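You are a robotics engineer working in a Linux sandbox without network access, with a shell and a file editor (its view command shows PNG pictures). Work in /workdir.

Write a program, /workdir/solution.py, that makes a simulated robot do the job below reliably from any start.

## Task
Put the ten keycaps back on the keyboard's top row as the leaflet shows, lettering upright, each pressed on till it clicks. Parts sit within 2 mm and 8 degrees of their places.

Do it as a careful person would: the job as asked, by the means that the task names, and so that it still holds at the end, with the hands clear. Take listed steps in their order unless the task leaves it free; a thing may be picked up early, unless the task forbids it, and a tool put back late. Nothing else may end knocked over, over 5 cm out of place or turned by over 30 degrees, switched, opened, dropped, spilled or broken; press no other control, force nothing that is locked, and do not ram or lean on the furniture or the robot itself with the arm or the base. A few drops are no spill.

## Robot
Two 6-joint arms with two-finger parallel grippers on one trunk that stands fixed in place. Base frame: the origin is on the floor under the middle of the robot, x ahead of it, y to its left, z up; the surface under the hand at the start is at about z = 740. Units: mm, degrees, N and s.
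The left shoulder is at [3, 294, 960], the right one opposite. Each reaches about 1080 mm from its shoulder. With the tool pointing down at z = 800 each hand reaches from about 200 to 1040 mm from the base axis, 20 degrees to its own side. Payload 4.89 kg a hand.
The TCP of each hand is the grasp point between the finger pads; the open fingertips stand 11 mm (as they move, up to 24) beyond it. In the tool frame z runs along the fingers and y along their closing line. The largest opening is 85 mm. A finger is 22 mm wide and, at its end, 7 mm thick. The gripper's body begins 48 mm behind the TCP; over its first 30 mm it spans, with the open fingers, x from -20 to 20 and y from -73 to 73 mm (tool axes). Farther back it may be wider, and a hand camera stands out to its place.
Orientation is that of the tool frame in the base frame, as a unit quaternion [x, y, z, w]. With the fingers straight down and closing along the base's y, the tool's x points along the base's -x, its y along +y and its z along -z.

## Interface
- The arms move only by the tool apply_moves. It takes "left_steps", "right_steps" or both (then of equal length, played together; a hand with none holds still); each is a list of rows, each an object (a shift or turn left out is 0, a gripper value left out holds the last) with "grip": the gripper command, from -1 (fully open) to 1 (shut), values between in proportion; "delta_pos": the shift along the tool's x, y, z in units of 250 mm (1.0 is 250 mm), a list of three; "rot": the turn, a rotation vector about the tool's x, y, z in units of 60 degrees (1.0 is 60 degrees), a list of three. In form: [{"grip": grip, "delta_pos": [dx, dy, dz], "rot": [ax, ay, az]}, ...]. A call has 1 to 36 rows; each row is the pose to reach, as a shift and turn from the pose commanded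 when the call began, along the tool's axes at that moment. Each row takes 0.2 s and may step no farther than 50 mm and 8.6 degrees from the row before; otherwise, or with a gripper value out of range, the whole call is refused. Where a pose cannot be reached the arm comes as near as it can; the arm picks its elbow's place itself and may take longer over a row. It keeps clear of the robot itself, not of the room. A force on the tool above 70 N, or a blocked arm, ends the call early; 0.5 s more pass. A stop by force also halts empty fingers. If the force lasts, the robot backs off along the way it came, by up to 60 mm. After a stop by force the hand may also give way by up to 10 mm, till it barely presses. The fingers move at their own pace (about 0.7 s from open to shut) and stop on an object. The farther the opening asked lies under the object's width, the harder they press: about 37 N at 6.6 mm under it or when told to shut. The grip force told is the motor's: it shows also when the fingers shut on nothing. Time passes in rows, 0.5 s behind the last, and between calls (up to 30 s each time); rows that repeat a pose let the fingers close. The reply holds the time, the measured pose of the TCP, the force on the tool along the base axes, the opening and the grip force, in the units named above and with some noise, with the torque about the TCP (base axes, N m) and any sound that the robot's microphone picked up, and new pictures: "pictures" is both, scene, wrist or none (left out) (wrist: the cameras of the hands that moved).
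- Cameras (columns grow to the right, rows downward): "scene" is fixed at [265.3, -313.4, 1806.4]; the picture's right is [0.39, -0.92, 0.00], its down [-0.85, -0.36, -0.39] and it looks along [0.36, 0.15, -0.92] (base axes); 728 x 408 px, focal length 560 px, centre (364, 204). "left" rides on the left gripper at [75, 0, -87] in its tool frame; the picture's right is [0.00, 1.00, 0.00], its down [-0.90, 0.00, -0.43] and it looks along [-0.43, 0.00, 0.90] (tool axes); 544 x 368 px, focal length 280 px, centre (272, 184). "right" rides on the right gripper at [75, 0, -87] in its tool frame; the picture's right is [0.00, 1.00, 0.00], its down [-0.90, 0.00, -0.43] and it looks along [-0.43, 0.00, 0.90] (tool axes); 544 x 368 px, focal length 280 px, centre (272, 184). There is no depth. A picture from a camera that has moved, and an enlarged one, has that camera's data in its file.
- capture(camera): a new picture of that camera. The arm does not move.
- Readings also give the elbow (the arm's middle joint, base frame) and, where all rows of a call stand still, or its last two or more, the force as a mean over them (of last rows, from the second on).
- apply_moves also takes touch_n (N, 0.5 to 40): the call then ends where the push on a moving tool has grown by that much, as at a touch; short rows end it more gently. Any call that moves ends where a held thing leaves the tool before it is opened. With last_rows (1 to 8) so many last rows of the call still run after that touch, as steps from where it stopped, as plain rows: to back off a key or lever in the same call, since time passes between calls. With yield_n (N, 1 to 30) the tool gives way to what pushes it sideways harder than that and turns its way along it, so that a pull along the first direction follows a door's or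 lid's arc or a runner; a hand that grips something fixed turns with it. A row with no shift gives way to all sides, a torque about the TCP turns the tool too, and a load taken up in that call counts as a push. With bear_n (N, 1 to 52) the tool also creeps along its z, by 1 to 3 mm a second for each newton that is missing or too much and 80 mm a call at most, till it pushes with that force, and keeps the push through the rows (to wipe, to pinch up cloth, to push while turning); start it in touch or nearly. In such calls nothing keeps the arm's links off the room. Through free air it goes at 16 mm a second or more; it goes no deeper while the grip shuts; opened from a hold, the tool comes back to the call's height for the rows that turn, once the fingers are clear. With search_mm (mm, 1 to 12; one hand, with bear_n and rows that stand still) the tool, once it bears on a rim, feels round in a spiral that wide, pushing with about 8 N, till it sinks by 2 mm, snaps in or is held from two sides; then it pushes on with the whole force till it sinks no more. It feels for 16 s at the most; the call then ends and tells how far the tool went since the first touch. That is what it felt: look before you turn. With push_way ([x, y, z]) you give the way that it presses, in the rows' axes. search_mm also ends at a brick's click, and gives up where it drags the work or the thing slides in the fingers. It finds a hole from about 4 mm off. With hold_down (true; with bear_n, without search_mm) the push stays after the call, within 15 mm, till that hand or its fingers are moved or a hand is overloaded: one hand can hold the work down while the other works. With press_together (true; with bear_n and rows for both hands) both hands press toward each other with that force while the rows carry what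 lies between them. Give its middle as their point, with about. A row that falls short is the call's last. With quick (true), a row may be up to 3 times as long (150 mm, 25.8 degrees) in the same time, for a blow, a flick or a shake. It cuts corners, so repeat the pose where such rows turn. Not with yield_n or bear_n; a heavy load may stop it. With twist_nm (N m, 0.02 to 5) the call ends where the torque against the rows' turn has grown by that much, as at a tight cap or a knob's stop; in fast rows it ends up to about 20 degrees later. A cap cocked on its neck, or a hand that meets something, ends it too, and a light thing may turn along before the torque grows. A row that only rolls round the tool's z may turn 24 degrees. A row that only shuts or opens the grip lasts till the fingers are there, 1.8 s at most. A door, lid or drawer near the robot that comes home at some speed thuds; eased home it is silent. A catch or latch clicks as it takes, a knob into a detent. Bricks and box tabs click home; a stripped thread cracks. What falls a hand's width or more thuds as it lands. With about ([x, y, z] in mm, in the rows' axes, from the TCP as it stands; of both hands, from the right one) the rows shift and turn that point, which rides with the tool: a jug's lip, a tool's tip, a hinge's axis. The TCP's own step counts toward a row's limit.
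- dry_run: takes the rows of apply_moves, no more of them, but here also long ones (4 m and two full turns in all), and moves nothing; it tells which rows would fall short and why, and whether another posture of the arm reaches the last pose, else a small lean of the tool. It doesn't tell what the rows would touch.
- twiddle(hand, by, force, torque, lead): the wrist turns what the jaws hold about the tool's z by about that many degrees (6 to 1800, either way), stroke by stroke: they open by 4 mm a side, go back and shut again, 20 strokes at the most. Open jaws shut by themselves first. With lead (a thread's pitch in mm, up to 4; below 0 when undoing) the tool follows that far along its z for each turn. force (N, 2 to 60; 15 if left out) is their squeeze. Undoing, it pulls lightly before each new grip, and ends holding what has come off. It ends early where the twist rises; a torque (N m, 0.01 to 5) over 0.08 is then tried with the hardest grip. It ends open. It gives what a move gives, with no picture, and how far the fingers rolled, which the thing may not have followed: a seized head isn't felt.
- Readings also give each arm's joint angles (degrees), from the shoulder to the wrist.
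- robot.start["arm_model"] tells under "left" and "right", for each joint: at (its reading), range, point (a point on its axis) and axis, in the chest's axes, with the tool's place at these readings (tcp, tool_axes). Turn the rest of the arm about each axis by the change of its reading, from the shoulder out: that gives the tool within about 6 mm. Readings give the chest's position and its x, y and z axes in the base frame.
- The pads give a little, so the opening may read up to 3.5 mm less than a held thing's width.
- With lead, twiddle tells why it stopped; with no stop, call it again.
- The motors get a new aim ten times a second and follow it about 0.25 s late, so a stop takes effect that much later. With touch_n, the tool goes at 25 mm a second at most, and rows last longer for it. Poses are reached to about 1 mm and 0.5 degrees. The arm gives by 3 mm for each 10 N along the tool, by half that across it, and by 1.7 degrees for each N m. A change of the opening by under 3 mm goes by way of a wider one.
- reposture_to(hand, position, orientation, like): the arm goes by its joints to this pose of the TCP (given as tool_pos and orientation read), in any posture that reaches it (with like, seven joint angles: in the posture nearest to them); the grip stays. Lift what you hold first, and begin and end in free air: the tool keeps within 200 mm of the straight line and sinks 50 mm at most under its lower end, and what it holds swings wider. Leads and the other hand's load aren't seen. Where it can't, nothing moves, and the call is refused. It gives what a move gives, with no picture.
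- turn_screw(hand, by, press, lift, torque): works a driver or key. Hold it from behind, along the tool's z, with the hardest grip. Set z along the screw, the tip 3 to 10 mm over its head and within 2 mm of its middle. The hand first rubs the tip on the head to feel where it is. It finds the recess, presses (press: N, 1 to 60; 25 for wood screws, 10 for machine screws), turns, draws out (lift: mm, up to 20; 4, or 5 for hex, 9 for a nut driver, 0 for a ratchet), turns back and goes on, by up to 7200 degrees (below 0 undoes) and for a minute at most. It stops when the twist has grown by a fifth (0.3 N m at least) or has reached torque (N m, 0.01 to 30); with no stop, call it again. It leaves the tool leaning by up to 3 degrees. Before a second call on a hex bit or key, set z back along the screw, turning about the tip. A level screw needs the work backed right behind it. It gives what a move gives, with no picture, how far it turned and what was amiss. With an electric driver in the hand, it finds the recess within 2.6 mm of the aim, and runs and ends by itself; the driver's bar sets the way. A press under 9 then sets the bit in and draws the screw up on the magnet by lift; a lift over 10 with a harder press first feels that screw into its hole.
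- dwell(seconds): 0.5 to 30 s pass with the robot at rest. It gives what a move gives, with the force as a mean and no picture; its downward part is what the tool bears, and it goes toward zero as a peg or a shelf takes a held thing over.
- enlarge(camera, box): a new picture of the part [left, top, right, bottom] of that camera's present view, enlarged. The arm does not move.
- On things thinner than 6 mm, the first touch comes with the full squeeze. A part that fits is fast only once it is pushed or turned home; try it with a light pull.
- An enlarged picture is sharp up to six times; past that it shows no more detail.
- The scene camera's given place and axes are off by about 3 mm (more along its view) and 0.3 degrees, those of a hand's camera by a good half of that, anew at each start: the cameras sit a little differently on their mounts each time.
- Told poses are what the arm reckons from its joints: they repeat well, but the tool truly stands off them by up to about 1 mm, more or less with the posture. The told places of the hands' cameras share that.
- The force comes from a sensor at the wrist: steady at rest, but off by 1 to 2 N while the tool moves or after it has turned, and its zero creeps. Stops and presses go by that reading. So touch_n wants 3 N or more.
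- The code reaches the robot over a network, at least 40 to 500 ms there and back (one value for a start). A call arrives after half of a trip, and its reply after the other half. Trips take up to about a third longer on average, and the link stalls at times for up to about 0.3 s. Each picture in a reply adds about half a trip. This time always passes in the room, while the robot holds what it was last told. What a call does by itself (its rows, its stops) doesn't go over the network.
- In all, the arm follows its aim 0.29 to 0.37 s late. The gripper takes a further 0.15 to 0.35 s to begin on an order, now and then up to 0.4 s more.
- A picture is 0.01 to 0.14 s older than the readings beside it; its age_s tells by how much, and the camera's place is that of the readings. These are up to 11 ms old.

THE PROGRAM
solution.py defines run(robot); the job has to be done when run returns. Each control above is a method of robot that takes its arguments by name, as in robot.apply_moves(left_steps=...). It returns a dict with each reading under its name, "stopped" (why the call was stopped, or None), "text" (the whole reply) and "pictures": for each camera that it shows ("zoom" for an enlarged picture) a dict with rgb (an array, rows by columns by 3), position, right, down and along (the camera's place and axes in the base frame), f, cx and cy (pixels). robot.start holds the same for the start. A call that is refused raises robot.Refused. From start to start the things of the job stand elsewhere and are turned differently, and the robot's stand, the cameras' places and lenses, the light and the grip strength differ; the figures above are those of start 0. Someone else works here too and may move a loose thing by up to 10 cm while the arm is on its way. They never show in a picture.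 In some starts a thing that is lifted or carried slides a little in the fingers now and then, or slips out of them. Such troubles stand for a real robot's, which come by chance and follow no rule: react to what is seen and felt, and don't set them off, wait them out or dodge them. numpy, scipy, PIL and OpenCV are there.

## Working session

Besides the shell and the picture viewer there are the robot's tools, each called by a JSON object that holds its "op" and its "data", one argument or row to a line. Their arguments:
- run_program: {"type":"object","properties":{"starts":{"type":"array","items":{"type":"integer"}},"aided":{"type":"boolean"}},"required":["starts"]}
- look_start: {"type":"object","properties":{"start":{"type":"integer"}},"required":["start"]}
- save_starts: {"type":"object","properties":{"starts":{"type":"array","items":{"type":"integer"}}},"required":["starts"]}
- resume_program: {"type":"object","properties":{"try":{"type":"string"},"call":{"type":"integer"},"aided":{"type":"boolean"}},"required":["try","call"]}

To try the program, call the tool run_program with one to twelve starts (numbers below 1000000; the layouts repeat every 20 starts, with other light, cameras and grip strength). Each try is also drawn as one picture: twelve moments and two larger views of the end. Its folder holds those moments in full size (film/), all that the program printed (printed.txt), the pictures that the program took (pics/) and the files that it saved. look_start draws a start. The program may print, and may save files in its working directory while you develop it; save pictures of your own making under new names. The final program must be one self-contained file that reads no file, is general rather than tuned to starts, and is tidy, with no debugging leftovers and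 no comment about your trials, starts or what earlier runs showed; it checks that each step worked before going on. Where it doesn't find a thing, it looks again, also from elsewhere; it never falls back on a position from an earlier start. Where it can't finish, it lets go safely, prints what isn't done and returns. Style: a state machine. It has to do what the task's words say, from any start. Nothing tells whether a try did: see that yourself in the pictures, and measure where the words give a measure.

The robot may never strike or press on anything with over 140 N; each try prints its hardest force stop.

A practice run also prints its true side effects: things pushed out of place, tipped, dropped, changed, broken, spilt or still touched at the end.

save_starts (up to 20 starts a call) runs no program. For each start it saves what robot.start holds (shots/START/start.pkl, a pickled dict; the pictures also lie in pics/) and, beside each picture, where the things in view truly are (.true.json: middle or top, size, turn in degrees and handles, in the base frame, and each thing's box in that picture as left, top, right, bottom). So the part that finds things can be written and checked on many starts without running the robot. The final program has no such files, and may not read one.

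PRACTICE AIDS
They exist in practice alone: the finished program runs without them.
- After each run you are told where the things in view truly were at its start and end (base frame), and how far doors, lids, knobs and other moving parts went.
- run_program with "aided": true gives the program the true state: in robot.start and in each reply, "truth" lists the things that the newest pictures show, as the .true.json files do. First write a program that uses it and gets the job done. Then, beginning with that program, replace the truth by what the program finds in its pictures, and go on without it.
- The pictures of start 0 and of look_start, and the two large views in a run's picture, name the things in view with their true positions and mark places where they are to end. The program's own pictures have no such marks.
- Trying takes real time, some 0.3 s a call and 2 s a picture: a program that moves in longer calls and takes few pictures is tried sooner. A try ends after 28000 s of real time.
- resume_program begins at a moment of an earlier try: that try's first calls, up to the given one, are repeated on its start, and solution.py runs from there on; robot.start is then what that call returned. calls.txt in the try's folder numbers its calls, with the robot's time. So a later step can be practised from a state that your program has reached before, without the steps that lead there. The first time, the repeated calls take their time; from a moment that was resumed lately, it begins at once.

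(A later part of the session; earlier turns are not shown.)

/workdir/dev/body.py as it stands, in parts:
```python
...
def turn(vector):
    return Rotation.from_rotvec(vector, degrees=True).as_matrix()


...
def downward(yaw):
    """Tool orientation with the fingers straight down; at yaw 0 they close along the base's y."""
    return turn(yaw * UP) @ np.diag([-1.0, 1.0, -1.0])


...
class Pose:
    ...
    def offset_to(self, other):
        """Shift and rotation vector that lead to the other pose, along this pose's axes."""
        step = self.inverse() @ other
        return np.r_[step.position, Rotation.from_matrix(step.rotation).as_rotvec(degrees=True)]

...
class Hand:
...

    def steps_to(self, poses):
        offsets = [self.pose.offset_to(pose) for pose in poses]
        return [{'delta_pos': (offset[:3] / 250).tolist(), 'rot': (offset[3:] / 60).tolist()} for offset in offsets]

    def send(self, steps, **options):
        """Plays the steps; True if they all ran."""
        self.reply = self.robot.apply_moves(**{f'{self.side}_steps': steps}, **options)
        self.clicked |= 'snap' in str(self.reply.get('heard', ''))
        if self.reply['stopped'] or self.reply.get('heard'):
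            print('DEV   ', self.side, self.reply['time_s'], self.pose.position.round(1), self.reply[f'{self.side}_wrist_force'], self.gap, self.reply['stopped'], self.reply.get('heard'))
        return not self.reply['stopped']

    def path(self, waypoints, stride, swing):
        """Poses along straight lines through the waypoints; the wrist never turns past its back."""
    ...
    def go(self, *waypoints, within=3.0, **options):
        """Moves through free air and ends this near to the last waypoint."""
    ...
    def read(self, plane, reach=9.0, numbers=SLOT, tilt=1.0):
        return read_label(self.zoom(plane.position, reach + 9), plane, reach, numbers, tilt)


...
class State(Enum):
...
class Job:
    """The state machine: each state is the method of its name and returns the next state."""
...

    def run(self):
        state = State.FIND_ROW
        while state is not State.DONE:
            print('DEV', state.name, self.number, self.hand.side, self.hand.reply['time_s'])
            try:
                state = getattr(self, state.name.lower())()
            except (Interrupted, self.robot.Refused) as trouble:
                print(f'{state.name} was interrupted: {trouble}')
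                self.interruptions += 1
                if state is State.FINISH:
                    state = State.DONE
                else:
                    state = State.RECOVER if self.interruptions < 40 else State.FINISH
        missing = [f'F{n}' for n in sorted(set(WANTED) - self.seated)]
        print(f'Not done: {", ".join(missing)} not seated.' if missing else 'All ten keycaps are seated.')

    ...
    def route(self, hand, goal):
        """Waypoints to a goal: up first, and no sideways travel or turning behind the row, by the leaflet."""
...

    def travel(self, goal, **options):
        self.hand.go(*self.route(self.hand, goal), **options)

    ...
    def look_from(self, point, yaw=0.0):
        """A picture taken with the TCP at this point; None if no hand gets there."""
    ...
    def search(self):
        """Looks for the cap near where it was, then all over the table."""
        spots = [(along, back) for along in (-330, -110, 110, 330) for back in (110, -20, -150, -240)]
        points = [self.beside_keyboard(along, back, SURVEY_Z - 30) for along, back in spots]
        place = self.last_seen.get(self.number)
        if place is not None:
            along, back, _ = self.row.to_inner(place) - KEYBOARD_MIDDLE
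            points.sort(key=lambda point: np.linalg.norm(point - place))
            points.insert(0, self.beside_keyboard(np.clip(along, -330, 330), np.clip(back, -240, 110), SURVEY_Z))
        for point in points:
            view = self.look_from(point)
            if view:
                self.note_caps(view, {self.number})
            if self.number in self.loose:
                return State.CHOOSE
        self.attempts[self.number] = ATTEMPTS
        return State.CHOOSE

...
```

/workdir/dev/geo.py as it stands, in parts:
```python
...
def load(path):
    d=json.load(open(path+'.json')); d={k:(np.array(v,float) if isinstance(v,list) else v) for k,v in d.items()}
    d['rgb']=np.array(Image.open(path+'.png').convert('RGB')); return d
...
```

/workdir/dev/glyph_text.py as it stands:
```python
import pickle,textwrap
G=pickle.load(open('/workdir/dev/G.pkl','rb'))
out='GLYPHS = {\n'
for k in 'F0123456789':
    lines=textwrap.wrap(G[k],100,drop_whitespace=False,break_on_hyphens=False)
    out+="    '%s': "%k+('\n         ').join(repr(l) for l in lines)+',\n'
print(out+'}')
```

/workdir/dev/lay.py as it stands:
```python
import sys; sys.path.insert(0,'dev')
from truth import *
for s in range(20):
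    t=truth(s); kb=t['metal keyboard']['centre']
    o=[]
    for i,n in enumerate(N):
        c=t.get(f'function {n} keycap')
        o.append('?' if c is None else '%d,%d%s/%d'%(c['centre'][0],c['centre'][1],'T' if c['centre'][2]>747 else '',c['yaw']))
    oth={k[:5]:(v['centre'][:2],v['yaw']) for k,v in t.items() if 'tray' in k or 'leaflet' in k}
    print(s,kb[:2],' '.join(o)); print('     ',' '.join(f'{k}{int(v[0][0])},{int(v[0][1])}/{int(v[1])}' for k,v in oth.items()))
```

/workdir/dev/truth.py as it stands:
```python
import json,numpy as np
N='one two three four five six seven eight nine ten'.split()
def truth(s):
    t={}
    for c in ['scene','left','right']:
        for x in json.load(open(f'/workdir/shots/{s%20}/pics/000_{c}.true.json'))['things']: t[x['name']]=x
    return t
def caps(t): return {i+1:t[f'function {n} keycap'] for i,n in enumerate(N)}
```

```bash
cd /workdir && cat > dev/build.sh <<'EOF'
#!/bin/bash
# usage: build.sh [experiment.py]
cd /workdir
( cat dev/head.py; python3 dev/glyph_text.py; cat dev/body.py; [ -n "$1" ] && cat "$1" ) > solution.py
python3 -m py_compile solution.py && wc -l solution.py
EOF
chmod +x dev/build.sh
cat > dev/x1.py <<'EOF'


def run(robot):
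    job = Job(robot) if 'left' in robot.start['pictures'] and 'right' in robot.start['pictures'] else None
    print(robot.start.keys(), robot.start['pictures'].keys())
    r = robot.start
    print(r['right_tool_pos'], r['right_orientation'], r['right_joint angles'])
    class H(Hand):
        def __init__(self):
            self.robot, self.side, self.reply, self.height_error = robot, 'right', robot.start, 0
    h = H()
    for y in (-200, -100, -60):
        for yaws in ((-90, 90), (-90,), (0,), (90,)):
            steps = h.steps_to(h.path([Pose(np.array([682, y, 820.]), downward(yaw)) for yaw in yaws], 400, 80))
            print(y, yaws, np.round([s['rot'][2] * 60 for s in steps]), robot.dry_run(right_steps=steps)['text'])
EOF
dev/build.sh dev/x1.py; sed 's/np.float64//g; s/stopped in row \([0-9]*\) ([a-z]* hand): the force on the tool changed.*tool got/TOUCH\1/' runs/009_start2/printed.txt | cut -c1-220 | sed -n '150,400p' | grep -v blob
```

```text
900 solution.py
DEV   held [-1.42 -0.25 14.58] [-0.004  0.006 -1.   ] -0.3 0.995
DEV    left 469.2 [ 681.7 -142.2  785.4] [0.1, -1.1, 1.0] 17.3 TOUCH20 snap
DEV   pushed [-0.56 -0.19  0.56  0.06  0.29 -0.18] True
DEV VERIFY 7 left 473.1
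DEV   verify [ 0.09  0.13 -0.3   0.07 -0.5  -0.44]
F7 is seated.
DEV CHOOSE 7 left 473.1
DEV   grasps [(3, False, (41.5)), (-87, True, (20.8)), (93, True, (20.8))]
DEV APPROACH 6 left 473.1
DEV   cap [408.2 -39.8 749.7] -176.6 0.8 0.999 [-0.6 -0.4 -0.9  0.1  0.7 -0.1]
DEV GRASP 6 left 479.1
DEV   depth 8.8 [-0.1, 0.0, 0.3]
DEV   gap 17.3 31.6 [0.0, -0.4, 0.1]
DEV CARRY 6 left 495.1
DEV   held [ 1.54  0.22 14.27] [-0.004 -0.004 -1.   ] 179.8 0.988
DEV   neighbour [ 0.18 -0.46  0.27 -0.29  0.53 -0.35]
DEV SEAT 6 left 499.1
DEV   held [ 2.16  0.35 13.39] [-0.019 -0.004 -1.   ] 179.7 0.987
DEV    left 513.3 [ 682.1 -123.9  785.4] [-0.2, 0.3, 1.0] 17.3 TOUCH19 snap
DEV   pushed [1.01 0.09 1.7  0.09 0.03 0.44] True
DEV VERIFY 6 left 517.5
DEV   verify [-0.1  -0.03 -0.09 -0.89  0.5  -0.1 ]
F6 is seated.
DEV CHOOSE 6 left 517.5
DEV   grasps [(67, False, (-2.1)), (-23, True, (-15.7)), (-113, False, (-32.0))]
DEV APPROACH 5 right 392.2
DEV   cap [ 835.2 -355.   749.2] 67.4 0.9 0.999 [-0.9  0.5 -0.4 -0.3 -0.8 -0. ]
DEV GRASP 5 right 529.7
DEV   depth 7.7 [-0.1, -0.3, 0.7]
DEV   gap 17.3 31.4 [0.0, -0.3, 0.5]
DEV SET_DOWN 5 right 545.8
DEV    right 555.4 [ 480.3 -115.6  765.9] [0.3, 0.1, 0.1] 17.3 TOUCH10 None
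DEV CHOOSE 5 right 559.6
DEV   grasps [(1, False, (25.1)), (-89, True, (25.6)), (91, True, (25.6))]
DEV APPROACH 5 left 525.0
DEV   cap [ 481.5 -115.8  749.6] -0.2 0.7 0.999 [-1.4 -0.7  0.2 -0.2  0.4 -0.7]
DEV GRASP 5 left 567.6
DEV   depth 8.7 [-0.1, 0.6, 0.7]
DEV   gap 17.3 32.1 [0.0, 0.5, 0.8]
DEV CARRY 5 left 582.0
DEV   held [-1.36 -0.05 14.71] [-0.005 -0.002 -1.   ] -0.1 0.995
DEV   neighbour [ 0.51 -0.36  0.43  0.19 -0.37  0.05]
DEV SEAT 5 left 586.1
DEV   held [-1.28 -0.57 15.  ] [-0.002 -0.001 -1.   ] -0.2 0.995
DEV    left 600.9 [ 682.1 -104.4  785.4] [0.2, 0.2, 0.8] 17.3 TOUCH20 snap
DEV   pushed [-0.41 -0.33 -0.04 -0.04  0.18  0.2 ] True
DEV VERIFY 5 left 605.3
DEV   verify [ 0.24 -0.18 -0.69  0.02 -0.75 -0.04]
F5 is seated.
DEV CHOOSE 5 left 605.3
DEV   grasps [(9, True, (10.3)), (-81, False, (0.1)), (99, False, (0.1))]
DEV APPROACH 4 left 605.3
DEV   cap [ 736.7 -203.1  749.8] 98.5 0.6 0.999 [-1.2  1.4  0.9  0.1  0.2 -0.2]
DEV GRASP 4 left 611.8
DEV   depth 7.9 [0.3, -0.9, 0.3]
DEV   gap 17.3 31.4 [-0.3, -0.6, 0.4]
DEV SET_DOWN 4 left 625.6
DEV    left 634.7 [ 480.3 -115.4  766.4] [0.5, -0.6, 0.7] 17.3 TOUCH11 None
DEV CHOOSE 4 left 638.7
DEV   grasps [(-90, False, (26.4)), (90, False, (26.4)), (0, True, (26.5))]
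DEV APPROACH 4 left 638.7
DEV   cap [ 479.7 -114.8  749.7] 89.8 0.4 0.999 [ 1.7  0.2 -0.5 -0.8 -0.1 -0.4]
DEV GRASP 4 left 643.3
DEV   depth 9.0 [-0.2, 0.6, 0.1]
DEV   gap 17.5 20.1 [-0.4, 0.0, -0.3]
DEV CARRY 4 left 658.9
DEV   held [ 1.3   0.42 14.38] [-0.02 -0.01 -1.  ] 180.0 0.992
DEV   neighbour [-0.13 -0.67 -0.05 -0.1   0.63  0.06]
DEV SEAT 4 left 667.2
DEV   held [ 1.35  0.21 14.67] [-0.016 -0.011 -1.   ] 179.9 0.994
DEV    left 681.7 [681.5 -76.4 785.4] [0.0, 0.2, 1.2] 17.5 TOUCH19 snap
DEV   pushed [ 0.61 -0.09  0.76 -0.14  0.21  0.25] True
DEV VERIFY 4 left 686.1
DEV   verify [ 0.1  -0.29  0.48 -0.32  0.1   0.2 ]
F4 is seated.
DEV CHOOSE 4 left 686.1
DEV   grasps [(55, False, (1.5)), (-125, False, (1.5)), (-35, True, (1.5))]
DEV APPROACH 3 right 562.7
DEV   cap [ 537.3 -377.7  753.3] 54.8 0.7 0.999 [-1.   0.6 -0.2 -0.3 -0.2 -0.1]
DEV GRASP 3 right 696.8
DEV   depth 7.7 [0.3, -0.2, 0.0]
DEV   gap 17.3 31.6 [-0.4, 0.1, 0.1]
DEV SET_DOWN 3 right 712.4
DEV    right 721.6 [ 480.2 -116.   765. ] [-0.1, -0.2, 0.4] 17.3 TOUCH11 None
DEV CHOOSE 3 right 725.9
DEV   grasps [(0, False, (26.2)), (90, True, (25.5)), (-90, True, (25.5))]
DEV APPROACH 3 left 693.1
DEV   cap [ 481.2 -116.3  749.6] -0.1 0.5 0.999 [-1.4 -0.2  0.3 -0.2  0.7  0.3]
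DEV GRASP 3 left 734.1
DEV   depth 7.6 [-0.3, -0.2, 0.3]
DEV   gap 17.3 32.3 [-0.3, -0.1, 0.6]
DEV CARRY 3 left 750.1
DEV    left 752.9 [ 602.3 -100.6  820.8] [-0.5, -2.0, 0.8] 10.3 stopped in row 9 (left hand): the held thing left the tool; the commanded pose is now the measured one None
CARRY was interrupted: stopped in row 9 (left hand): the held thing left the tool; the commanded pose is now the measured one
DEV RECOVER 3 left 752.9
F3 has slipped out of the fingers.
DEV CHOOSE 3 left 756.2
DEV SEARCH 3 left 756.2
DEV CHOOSE 3 right 907.0
DEV   grasps [(84, False, (45.9)), (-96, False, (36.5)), (-6, True, (61.4))]
DEV APPROACH 2 right 910.2
DEV   cap [ 777.8 -434.8  748.9] 84.3 0.6 0.999 [-0.1  1.5  0.3  0.3 -0.2 -0. ]
DEV GRASP 2 right 916.8
DEV   depth 8.0 [-0.2, -0.3, -0.1]
DEV   gap 17.3 32.0 [-0.5, -0.2, -0.1]
DEV SET_DOWN 2 right 930.3
DEV    right 940.6 [ 480.  -115.3  765.3] [0.2, 0.4, 0.4] 17.3 TOUCH11 None
DEV CHOOSE 2 right 944.5
DEV   grasps [(0, False, (25.6)), (-90, True, (25.2)), (90, True, (25.2))]
DEV APPROACH 2 left 904.0
DEV   cap [ 477.5 -115.4  749.1] 0.3 0.5 0.999 [-1.8  0.2  0.1  0.2  0.6  0.1]
DEV GRASP 2 left 953.0
DEV   depth 7.9 [-0.6, 0.1, 0.4]
DEV   gap 17.5 31.1 [-0.4, 0.2, 0.4]
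DEV CARRY 2 left 965.9
DEV   held [ 0.94 -0.19 15.41] [-0.011 -0.01  -1.   ] 0.9 0.995
DEV   neighbour [ 0.27 -0.85  0.12  0.08 -0.36  0.17]
DEV SEAT 2 left 970.1
DEV   held [ 0.73 -0.07 15.08] [-0.012 -0.008 -1.   ] 0.3 0.997
DEV    left 984.8 [681.4 -39.5 785.8] [0.6, -0.8, 0.5] 17.3 TOUCH19 snap
DEV   pushed [-0.18 -0.11  0.6  -0.03 -0.09  0.03] True
DEV VERIFY 2 left 988.7
DEV   verify [-0.16 -0.42 -0.15 -0.26 -0.31  0.09]
F2 is seated.
DEV CHOOSE 2 left 988.7
DEV   grasps [(-9, False, (44.3)), (81, True, (27.0)), (-99, True, (27.0))]
DEV APPROACH 1 left 988.7
DEV   cap [481.7 -34.9 749.6] 171.2 1.1 0.999 [-0.1  0.2 -1.3  0.9  1.  -0.1]
DEV GRASP 1 left 994.1
DEV   depth 8.2 [0.6, 0.7, -0.6]
DEV   gap 17.3 31.7 [0.9, 0.8, -0.8]
DEV CARRY 1 left 1006.9
DEV   held [ 1.12  0.09 15.03] [-0.003 -0.018 -1.   ] 179.8 0.995
DEV   neighbour [-0.6  -1.24  0.13 -0.09  0.24  0.11]
DEV SEAT 1 left 1011.7
DEV   held [ 0.73  0.02 15.15] [ 0.001 -0.011 -1.   ] 179.9 0.998
DEV    left 1024.4 [680.9 -18.3 785.9] [0.4, 0.1, 0.8] 17.3 TOUCH20 snap
DEV   pushed [-0.17  0.11  0.62 -0.15 -0.13  0.23] True
DEV VERIFY 1 left 1028.8
DEV   verify [-0.52 -0.9  -0.12 -0.22  0.79  0.17]
F1 is seated.
DEV CHOOSE 1 left 1028.8
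DEV INSPECT 1 left 1028.8
DEV FINISH 1 left 1028.8
Not done: F3, F10 not seated.
```

{"op": "resume_program", "data": {
  "try": "009_start2",
  "call": 18
}}

```text
start 2: the program ran to its end; ended at 41 s after 12 calls; force stops 0; side effects: none; picture: runs/010_start2/film.png
truly, at the start (base frame, mm): function one keycap middle [482.0, -35.0, 745.0], turned 171.0 degrees; function two keycap middle [778.0, -436.0, 745.0], turned 84.0 degrees; function three keycap middle [538.0, -379.0, 749.0], turned 55.0 degrees; function four keycap middle [738.0, -203.0, 745.0], turned 99.0 degrees; function five keycap middle [835.0, -356.0, 745.0], turned 67.0 degrees; function six keycap middle [409.0, -40.0, 745.0], turned -177.0 degrees; function seven keycap middle [737.0, -40.0, 745.0], turned -62.0 degrees; function eight keycap middle [730.0, -328.0, 745.0], turned -53.0 degrees; function nine keycap middle [745.0, -103.0, 745.0], turned 34.0 degrees; function ten keycap middle [849.0, 192.0, 745.0], turned 157.0 degrees; black keycap tray middle [615.0, 157.0, 744.0], turned -90.0 degrees; grey keycap tray middle [584.0, -393.0, 744.0], turned -99.0 degrees; metal keyboard middle [630.0, -115.0, 755.0], turned -90.0 degrees; leaflet middle [886.0, -95.0, 873.0], turned -91.0 degrees
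truly, at the end (base frame, mm): function one keycap middle [482.0, -35.0, 745.0], turned 171.0 degrees; function three keycap middle [538.0, -379.0, 749.0], turned 55.0 degrees; function four keycap middle [738.0, -203.0, 745.0], turned 99.0 degrees; function five keycap middle [835.0, -356.0, 745.0], turned 67.0 degrees; function six keycap middle [409.0, -40.0, 745.0], turned -177.0 degrees; function seven keycap middle [737.0, -40.0, 745.0], turned -62.0 degrees; function eight keycap middle [730.0, -328.0, 745.0], turned -53.0 degrees; function nine keycap middle [745.0, -103.0, 745.0], turned 34.0 degrees; function ten keycap middle [849.0, 192.0, 745.0], turned 157.0 degrees; metal keyboard middle [630.0, -115.0, 755.0], turned -90.0 degrees; leaflet middle [886.0, -95.0, 873.0], turned -91.0 degrees; grey keycap tray middle [584.0, -393.0, 744.0], turned -99.0 degrees; black keycap tray middle [615.0, 157.0, 744.0], turned -90.0 degrees
dict_keys(['stopped', 'text', 'time_s', 'left_tool_pos', 'left_orientation', 'left_wrist_force', 'left_mean force', 'left_moment', 'left_finger_gap', 'left_grasp_force', 'left_joint angles', 'left_elbow', 'right_tool_pos', 'right_orientation', 'right_wrist_force', 'right_mean force', 'right_moment', 'right_finger_gap', 'right_grasp_force', 'right_joint angles', 'right_elbow', "right joints allow a turn about the tool's z of", 'chest position', 'chest axes', 'pictures', 'arm_model']) dict_keys([])
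[682.4, -162.1, 829.6] [0.707, 0.707, 0.001, 0.001] [11.0, 35.4, 0.0, 91.4, 126.9, 90.0, 101.1]
-200 (-90, 90) [  -0.  -45.  -90. -135. -180.] every row is in reach
-200 (-90,) [-0.] every row is in reach
-200 (0,) [-45. -90.] every row is in reach
-200 (90,) [ -45.  -90. -135. -180.] every row is in reach
-100 (-90, 90) [  -0.  -45.  -90. -135. -180.] every row is in reach
-100 (-90,) [-0.] every row is in reach
-100 (0,) [-45. -90.] every row is in reach
-100 (90,) [ -45.  -90. -135. -180.] every row is in reach
-60 (-90, 90) [  -0.  -45.  -90. -135. -180.] every row is in reach
-60 (-90,) [-0.] every row is in reach
-60 (0,) [-45. -90.] every row is in reach
-60 (90,) [ -45.  -90. -135. -180.] every row is in reach
```

```bash
cd /workdir && cat dev/data.py dev/mont.py dev/geo.py | head -80; ls runs/009_start2 runs/009_start2/pics | head -30; ls runs/009_start2/pics | wc -l; python3 dev/lay.py | cut -c1-260 | head -70
```

```text
import pickle,glob,numpy as np
from PIL import Image
def logs(pat='runs/006_*'):
    for f in sorted(glob.glob('/workdir/'+pat+'/log.pkl')): yield f,pickle.load(open(f,'rb'))
def mont(ims,cols,out,scale=1):
    ims=[Image.fromarray(np.ascontiguousarray(i)) if isinstance(i,np.ndarray) else i for i in ims]
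    if scale!=1: ims=[i.resize((int(i.width*scale),int(i.height*scale)),Image.LANCZOS) for i in ims]
    w=max(i.width for i in ims); h=max(i.height for i in ims)
    im=Image.new('RGB',(w*cols,h*((len(ims)+cols-1)//cols)))
    for k,i in enumerate(ims): im.paste(i,((k%cols)*w,(k//cols)*h))
    im.save(out)
import sys
from PIL import Image
out=sys.argv[1]; cols=int(sys.argv[2]); fs=sys.argv[3:]
ims=[Image.open(f).convert('RGB') for f in fs]
w=max(i.width for i in ims); h=max(i.height for i in ims)
im=Image.new('RGB',(w*cols,h*((len(ims)+cols-1)//cols)))
for k,i in enumerate(ims): im.paste(i,((k%cols)*w,(k//cols)*h))
im.save(out)
import numpy as np, cv2, pickle, json
from PIL import Image
def load(path):
    d=json.load(open(path+'.json')); d={k:(np.array(v,float) if isinstance(v,list) else v) for k,v in d.items()}
    d['rgb']=np.array(Image.open(path+'.png').convert('RGB')); return d
def proj(c,P):
    q=np.asarray(P,float)-c['position']; z=q@c['along']
    return np.stack([c['cx']+c['f']*(q@c['right'])/z, c['cy']+c['f']*(q@c['down'])/z],-1)
def ray(c,uv):
    uv=np.asarray(uv,float)
    return c['along']+((uv[...,0]-c['cx'])/c['f'])[...,None]*c['right']+((uv[...,1]-c['cy'])/c['f'])[...,None]*c['down']
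def onz(c,uv,z):
    r=ray(c,uv); return c['position']+r*((z-c['position'][2])/r[...,2])[...,None]
def rect(c,x0,y0,z,w,h,res,off=0.5):
    # image: up=+x, right=-y
    j,i=np.meshgrid(np.arange(int(w/res)),np.arange(int(h/res)))
    P=np.stack([x0+h/2-(i+.5)*res,y0+w/2-(j+.5)*res,np.full(i.shape,z)],-1)
    uv=(proj(c,P)-off).astype(np.float32)
    return cv2.remap(c['rgb'],uv[...,0],uv[...,1],cv2.INTER_CUBIC)
runs/009_start2:
calls.txt
film
film.png
map.png
pics
printed.txt
solution.py

runs/009_start2/pics:
000_left.json
000_left.png
000_right.json
000_right.png
000_scene.json
000_scene.png
007_left.json
007_left.png
012_right.json
012_right.png
016_right.json
016_right.png
020_right.json
020_right.png
024_right.json
024_right.png
040_left.json
040_left.png
045_left.json
045_left.png
432
0 [680.0, -115.0] 559,-124/-163 487,-397/40 797,-360/147 800,-11/-79 785,-319/-109 872,211/179 709,95/-162 657,-546/-176 858,-462/29 821,123/125
      grey 665,-387/-90 black635,199/-91 leafl931,-131/-90
1 [580.0, 35.0] 398,45/32 469,6/-45 367,3/-3 697,-25/74 681,-254/-34 509,414T/-116 477,156/7 601,-209T/-115 698,77/152 742,272/-80
      black574,356/-86 grey 542,-237/-99 leafl859,19/-87
2 [630.0, -115.0] 482,-35/171 778,-436/84 538,-379T/55 738,-203/99 835,-356/67 409,-40/-177 737,-40/-62 730,-328/-53 745,-103/34 849,192/157
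      black615,157/-90 grey 584,-393/-99 leafl886,-95/-91
3 [630.0, -65.0] 524,296T/109 516,102/78 758,-328/178 482,-317/-37 781,-275/18 688,118/87 452,204T/27 523,-140/-64 419,-114/-165 504,-18/120
      black533,239/-109 grey 615,-337/-90 leafl891,18/-95
4 [630.0, -15.0] 457,55/79 735,-133/22 487,-114/44 504,-69/124 761,71/-155 663,259T/-81 480,142/52 357,-99/3 683,-329T/108 829,265/101
      grey 633,-325/-86 black598,283/-71
5 [630.0, -65.0] 436,167/-70 495,-472/-9 786,-105/-107 743,-353/85 571,-507/-169 661,204T/-14 624,232T/-121 385,-189/-2 633,-454/10 728,190T/88
      grey 615,-337/-90 black666,241/-73
6 [630.0, 35.0] 452,63/-27 742,-149/-38 746,-298/127 518,-59/-174 411,-147/145 550,437/79 672,461/-129 739,-192/27 698,-145/-21 764,191/-174
      black615,307/-90 grey 601,-238/-89
7 [630.0, -65.0] 711,282T/-116 734,-45/82 807,-413/-67 413,-179/3 546,-405T/-50 746,222T/-6 790,108/122 519,-171/12 436,22/38 498,-112/62
      black695,236/-99 grey 522,-357/-78 leafl894,-164/-88
8 [730.0, 35.0] 862,172/-107 875,-256/65 835,-50/35 702,-283T/144 742,-369/134 774,392/102 817,242/20 859,-159/-54 583,76/-75 583,248T/-120
      grey 701,-226/-95 black635,306/-97
9 [580.0, -15.0] 591,396/40 719,-8/35 418,-138/62 697,-259/55 408,-289/14 677,102/-148 577,305T/9 430,42/-41 711,-63/124 400,-13/16
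      black565,257/-90 grey 565,-287/-90 leafl861,-56/-92
10 [680.0, -15.0] 531,49/48 580,-110/146 552,-58/62 873,-287/-148 800,-274/18 558,107/-117 706,192T/-50 526,-411/-39 717,-431/-18 542,190/84
      grey 665,-287/-90 black669,248/-93
11 [730.0, -115.0] 567,-30/109 516,-230/-23 907,-464/-29 693,-376T/149 719,-508/-72 836,154T/-133 610,22/178 847,-60/62 738,-557/149 680,224T/-124
      grey 738,-382/-92 black763,179/-73
12 [630.0, -115.0] 752,241/120 747,-221/138 724,-265/-91 804,-453/72 468,-203/-169 492,158/-59 420,-118/116 474,-132/55 560,-506/58 502,-10/-20
      black615,157/-90 grey 615,-387/-90
13 [580.0, -15.0] 427,152/-140 692,-19/108 697,-112/-14 715,-152/-137 419,-97/-19 424,21/40 477,166/1 565,-455/159 642,-219T/-5 668,349T/94
      black651,293/-94 grey 580,-286/-96
14 [630.0, -65.0] 361,38/77 728,-75/51 622,-500/100 503,-190/77 742,-238/-16 602,315T/-70 552,254T/54 392,-234/-48 832,-320/-130 500,-17/105
      grey 615,-337/-90 black623,246/-109 leafl875,24/-95
15 [580.0, -65.0] 713,157/-27 382,-219/-87 707,-164/-79 687,-63/-96 672,-487/42 514,275T/126 438,-52/-22 423,-94/-12 710,-104/-97 703,60/-149
      grey 565,-337/-90 black509,207/-76 leafl847,-10/-93
16 [680.0, -65.0] 807,368/167 552,20/-172 513,-20/86 630,-313T/-87 520,-201/61 413,35/-121 716,231T/86 799,-2/29 647,-464/-173 907,184/-93
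      black671,216/-86 grey 660,-333/-87 leafl952,-90/-84
17 [630.0, -15.0] 379,149/-86 800,-257/-131 389,-132/-90 729,-162/109 802,-356/27 548,381/-89 448,347/64 521,9/-130 727,-444/9 751,-32/-130
      black615,257/-90 grey 615,-287/-90 leafl893,25/-90
18 [580.0, -65.0] 448,216/109 414,-154/93 528,-322T/145 699,-179/43 761,-238/-22 757,319/-1 688,45/-171 537,-493/138 701,-45/151 632,179T/-17
      grey 565,-330/-91 black578,199/-85 leafl846,20/-93
19 [580.0, 35.0] 587,475/-92 391,-98/135 546,-383/-155 760,-248/-9 686,-7/-18 432,101/153 699,230/-24 444,-295/-83 694,122/-115 700,175/-94
      black565,307/-90 grey 565,-237/-90 leafl850,80/-85
```

```bash
cd /workdir && python3 dev/mont.py v/a.png 3 shots/{0,1,3,4,7,9,12,13,17}/pics/000_left.png 2>&1 | tail -1; ls shots/0 shots/0/pics; ls runs/009_start2/pics | grep -v zoom | grep png | tr '\n' ' '
```

```text
shots/0:
pics
start.pkl

shots/0/pics:
000_left.json
000_left.png
000_left.true.json
000_right.json
000_right.png
000_right.true.json
000_scene.json
000_scene.png
000_scene.true.json
000_left.png 000_right.png 000_scene.png 007_left.png 012_right.png 016_right.png 020_right.png 024_right.png 040_left.png 045_left.png 049_left.png 053_left.png 069_right.png 089_left.png 098_left.png 105_left.png 111_right.png 116_right.png 119_right.png 146_left.png 150_left.png 157_left.png 165_left.png 170_left.png 179_left.png 189_left.png 197_left.png 206_left.png 210_left.png 214_right.png 224_right.png 229_right.png 233_right.png 237_right.png 244_right.png 250_right.png 254_right.png 474_left.png 478_right.png 486_left.png 497_right.png 503_left.png 509_left.png 516_right.png 522_right.png 529_left.png 534_right.png 539_left.png 546_left.png 554_left.png 562_right.png 569_right.png 573_right.png 579_left.png 584_right.png 
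```

View /workdir/v/a.png

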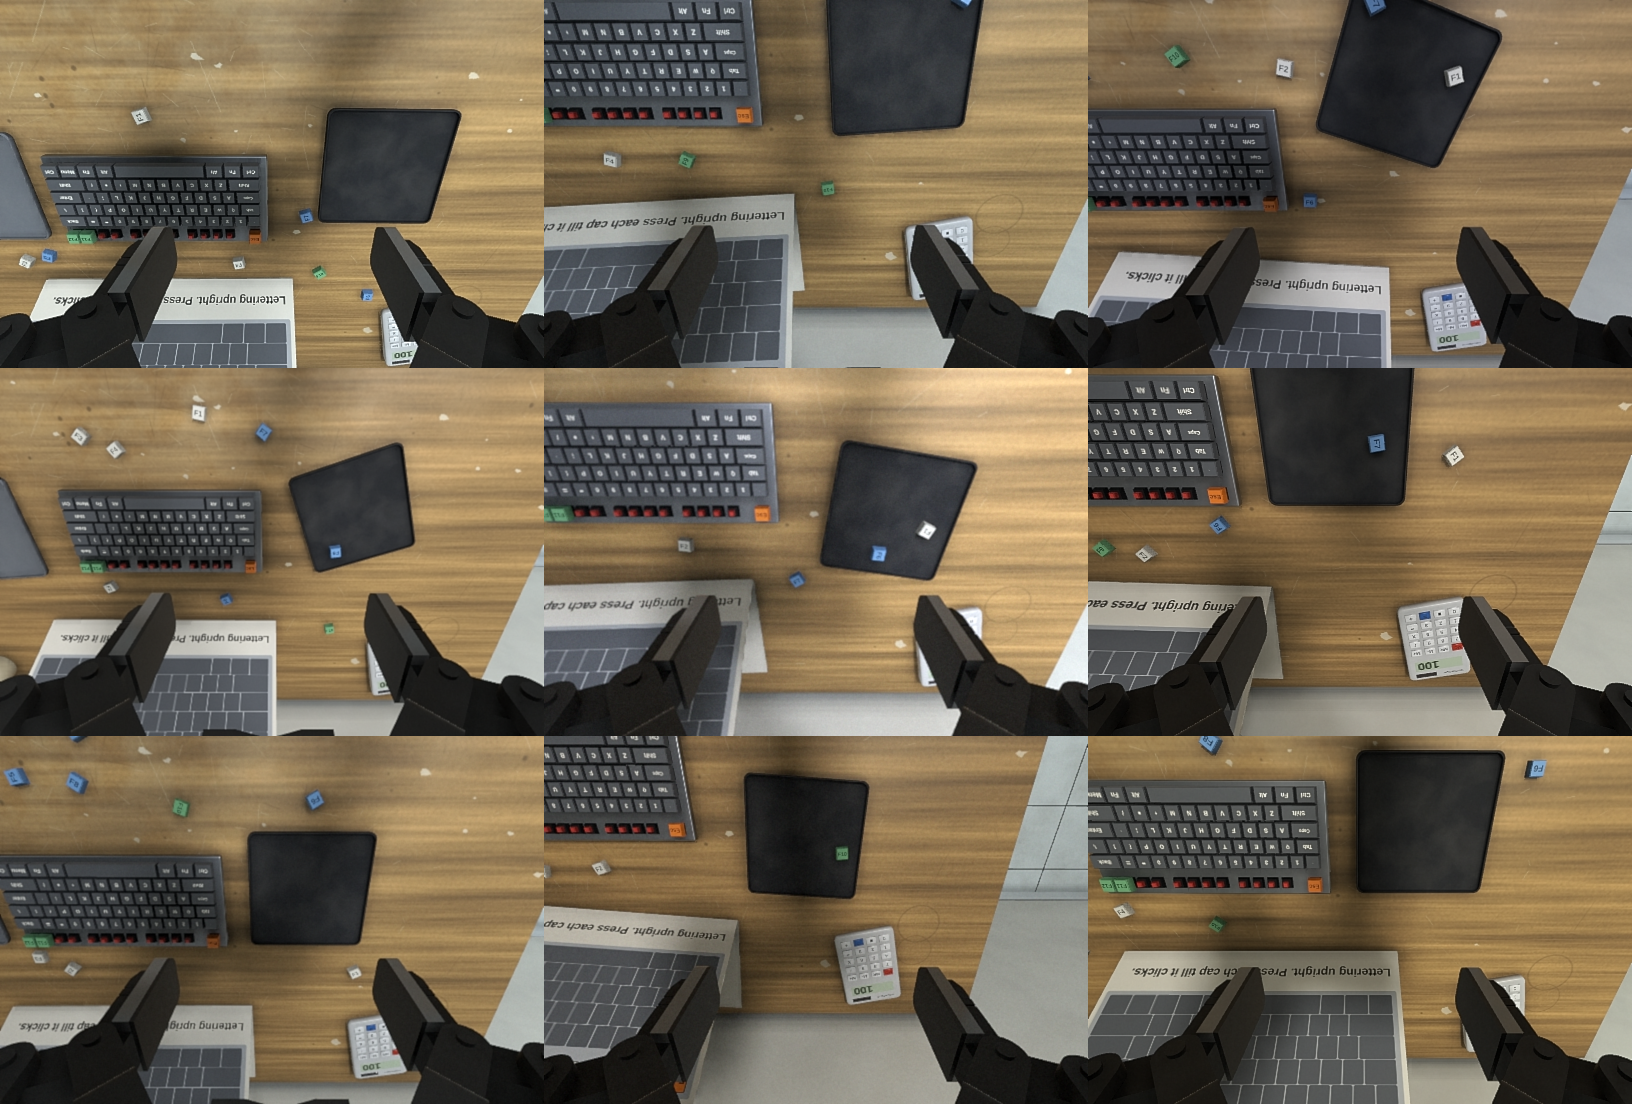

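```bash
cd /workdir && python3 - <<'EOF'
s=open('dev/body.py').read()
old=s[s.index("    def steps_to(self, poses):"):s.index("    def send(self, steps")]
new='''    def steps_to(self, poses):
        """The rows that lead through these poses; their turns go on smoothly past half a turn."""
        steps, last = [], np.zeros(3)
        for pose in poses:
            shift, rotation = self.pose.offset_to(pose).reshape(2, 3)
            other_way = rotation * (1 - 360 / max(np.linalg.norm(rotation), 1e-6))
            last = min(rotation, other_way, key=lambda option: np.linalg.norm(option - last))
            steps.append({'delta_pos': (shift / 250).tolist(), 'rot': (last / 60).tolist()})
        return steps

'''
s=s.replace(old,new)
s=s.replace('''    def run(self):
        state = State.FIND_ROW
        while state is not State.DONE:
            print('DEV', state.name, self.number, self.hand.side, self.hand.reply['time_s'])
''','''    def run(self, state=State.FIND_ROW):
        while state is not State.DONE:
            dev_checkpoint(self, state)  # DEV
''')
s=s.replace('''    def travel(self, goal, **options):
        self.hand.go(*self.route(self.hand, goal), **options)''','''    def travel(self, goal):
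        self.hand.go(*self.route(self.hand, goal), stride=40.0 if self.held is None else 15.0)''')
s=s.replace("        for point in points:\n            view = self.look_from(point)","        for point in points[:2]:  # DEV\n            view = self.look_from(point)")
open('dev/body.py','w').write(s)
EOF
cat > dev/harness.py <<'EOF'


# ======== DEV harness
import pickle, sys, types, io, os, builtins
np.set_printoptions(suppress=True, legacy='1.25')
_sol = types.ModuleType('sol'); sys.modules['sol'] = _sol
for _n, _c in list(globals().items()):
    if isinstance(_c, type) and _c.__module__ == __name__:
        _c.__module__ = 'sol'; setattr(_sol, _n, _c)


class Counting:
    def __init__(self, robot, calls=0):
        self._r, self.calls, self.Refused, self.start = robot, calls, robot.Refused, robot.start
        self.last = robot.start

    def __getattr__(self, name):
        f = getattr(self._r, name)
        def call(**k):
            self.calls += 1
            self.last = f(**k)
            return self.last
        return call


_saved = {}
def dev_checkpoint(job, state):
    print('DEV', state.name, job.number, job.hand.side, 't', job.robot.last.get('time_s'), 'call', job.robot.calls)
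    class P(pickle.Pickler):
        def persistent_id(self, o):
            if isinstance(o, Counting): return 'robot'
            if isinstance(o, np.ndarray) and o.nbytes > 200000:
                key = f'a{id(o)}'
                if key not in _saved:
                    _saved[key] = o
                    np.savez_compressed(f'ck_{key}.npz', a=o.astype(np.float32) if o.dtype == np.float64 else o)
                return key
    with open('checkpoints.pkl', 'ab') as f:
        b = io.BytesIO(); P(b).dump((job, state)); pickle.dump((job.robot.calls, state.name, b.getvalue()), f)


def dev_restore(robot, run_name, call, name=None):
    d = f'/workdir/runs/{run_name}/'
    f = open(d + 'checkpoints.pkl', 'rb'); found = None
    while True:
        try: c, n, b = pickle.load(f)
        except EOFError: break
        if c == call and (name is None or n == name) and found is None: found = b
    counting = Counting(robot, call) if robot is not None else None
    class U(pickle.Unpickler):
        def persistent_load(self, k):
            return counting if k == 'robot' else np.load(d + f'ck_{k}.npz')['a']
    return U(io.BytesIO(found)).load()


def run(robot):
    Job(Counting(robot)).run()
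EOF
cat > dev/build.sh <<'EOF'
#!/bin/bash
# usage: build.sh [experiment.py]
cd /workdir
( cat dev/head.py; python3 dev/glyph_text.py; cat dev/body.py dev/harness.py; [ -n "$1" ] && cat "$1" ) > solution.py
python3 -m py_compile solution.py && wc -l solution.py
EOF
cat > dev/log.sh <<'EOF'
#!/bin/bash
sed 's/np.float64//g; s/stopped in row \([0-9]*\) ([a-z]* hand): the force on the tool changed.*tool got/TOUCH\1/; s/; the commanded pose is now the measured one//' /workdir/runs/$1*/printed.txt | cut -c1-200
EOF
chmod +x dev/log.sh; dev/build.sh; python3 -c "import numpy; print(numpy.__version__)"
```

```text
947 solution.py
2.3.5
```

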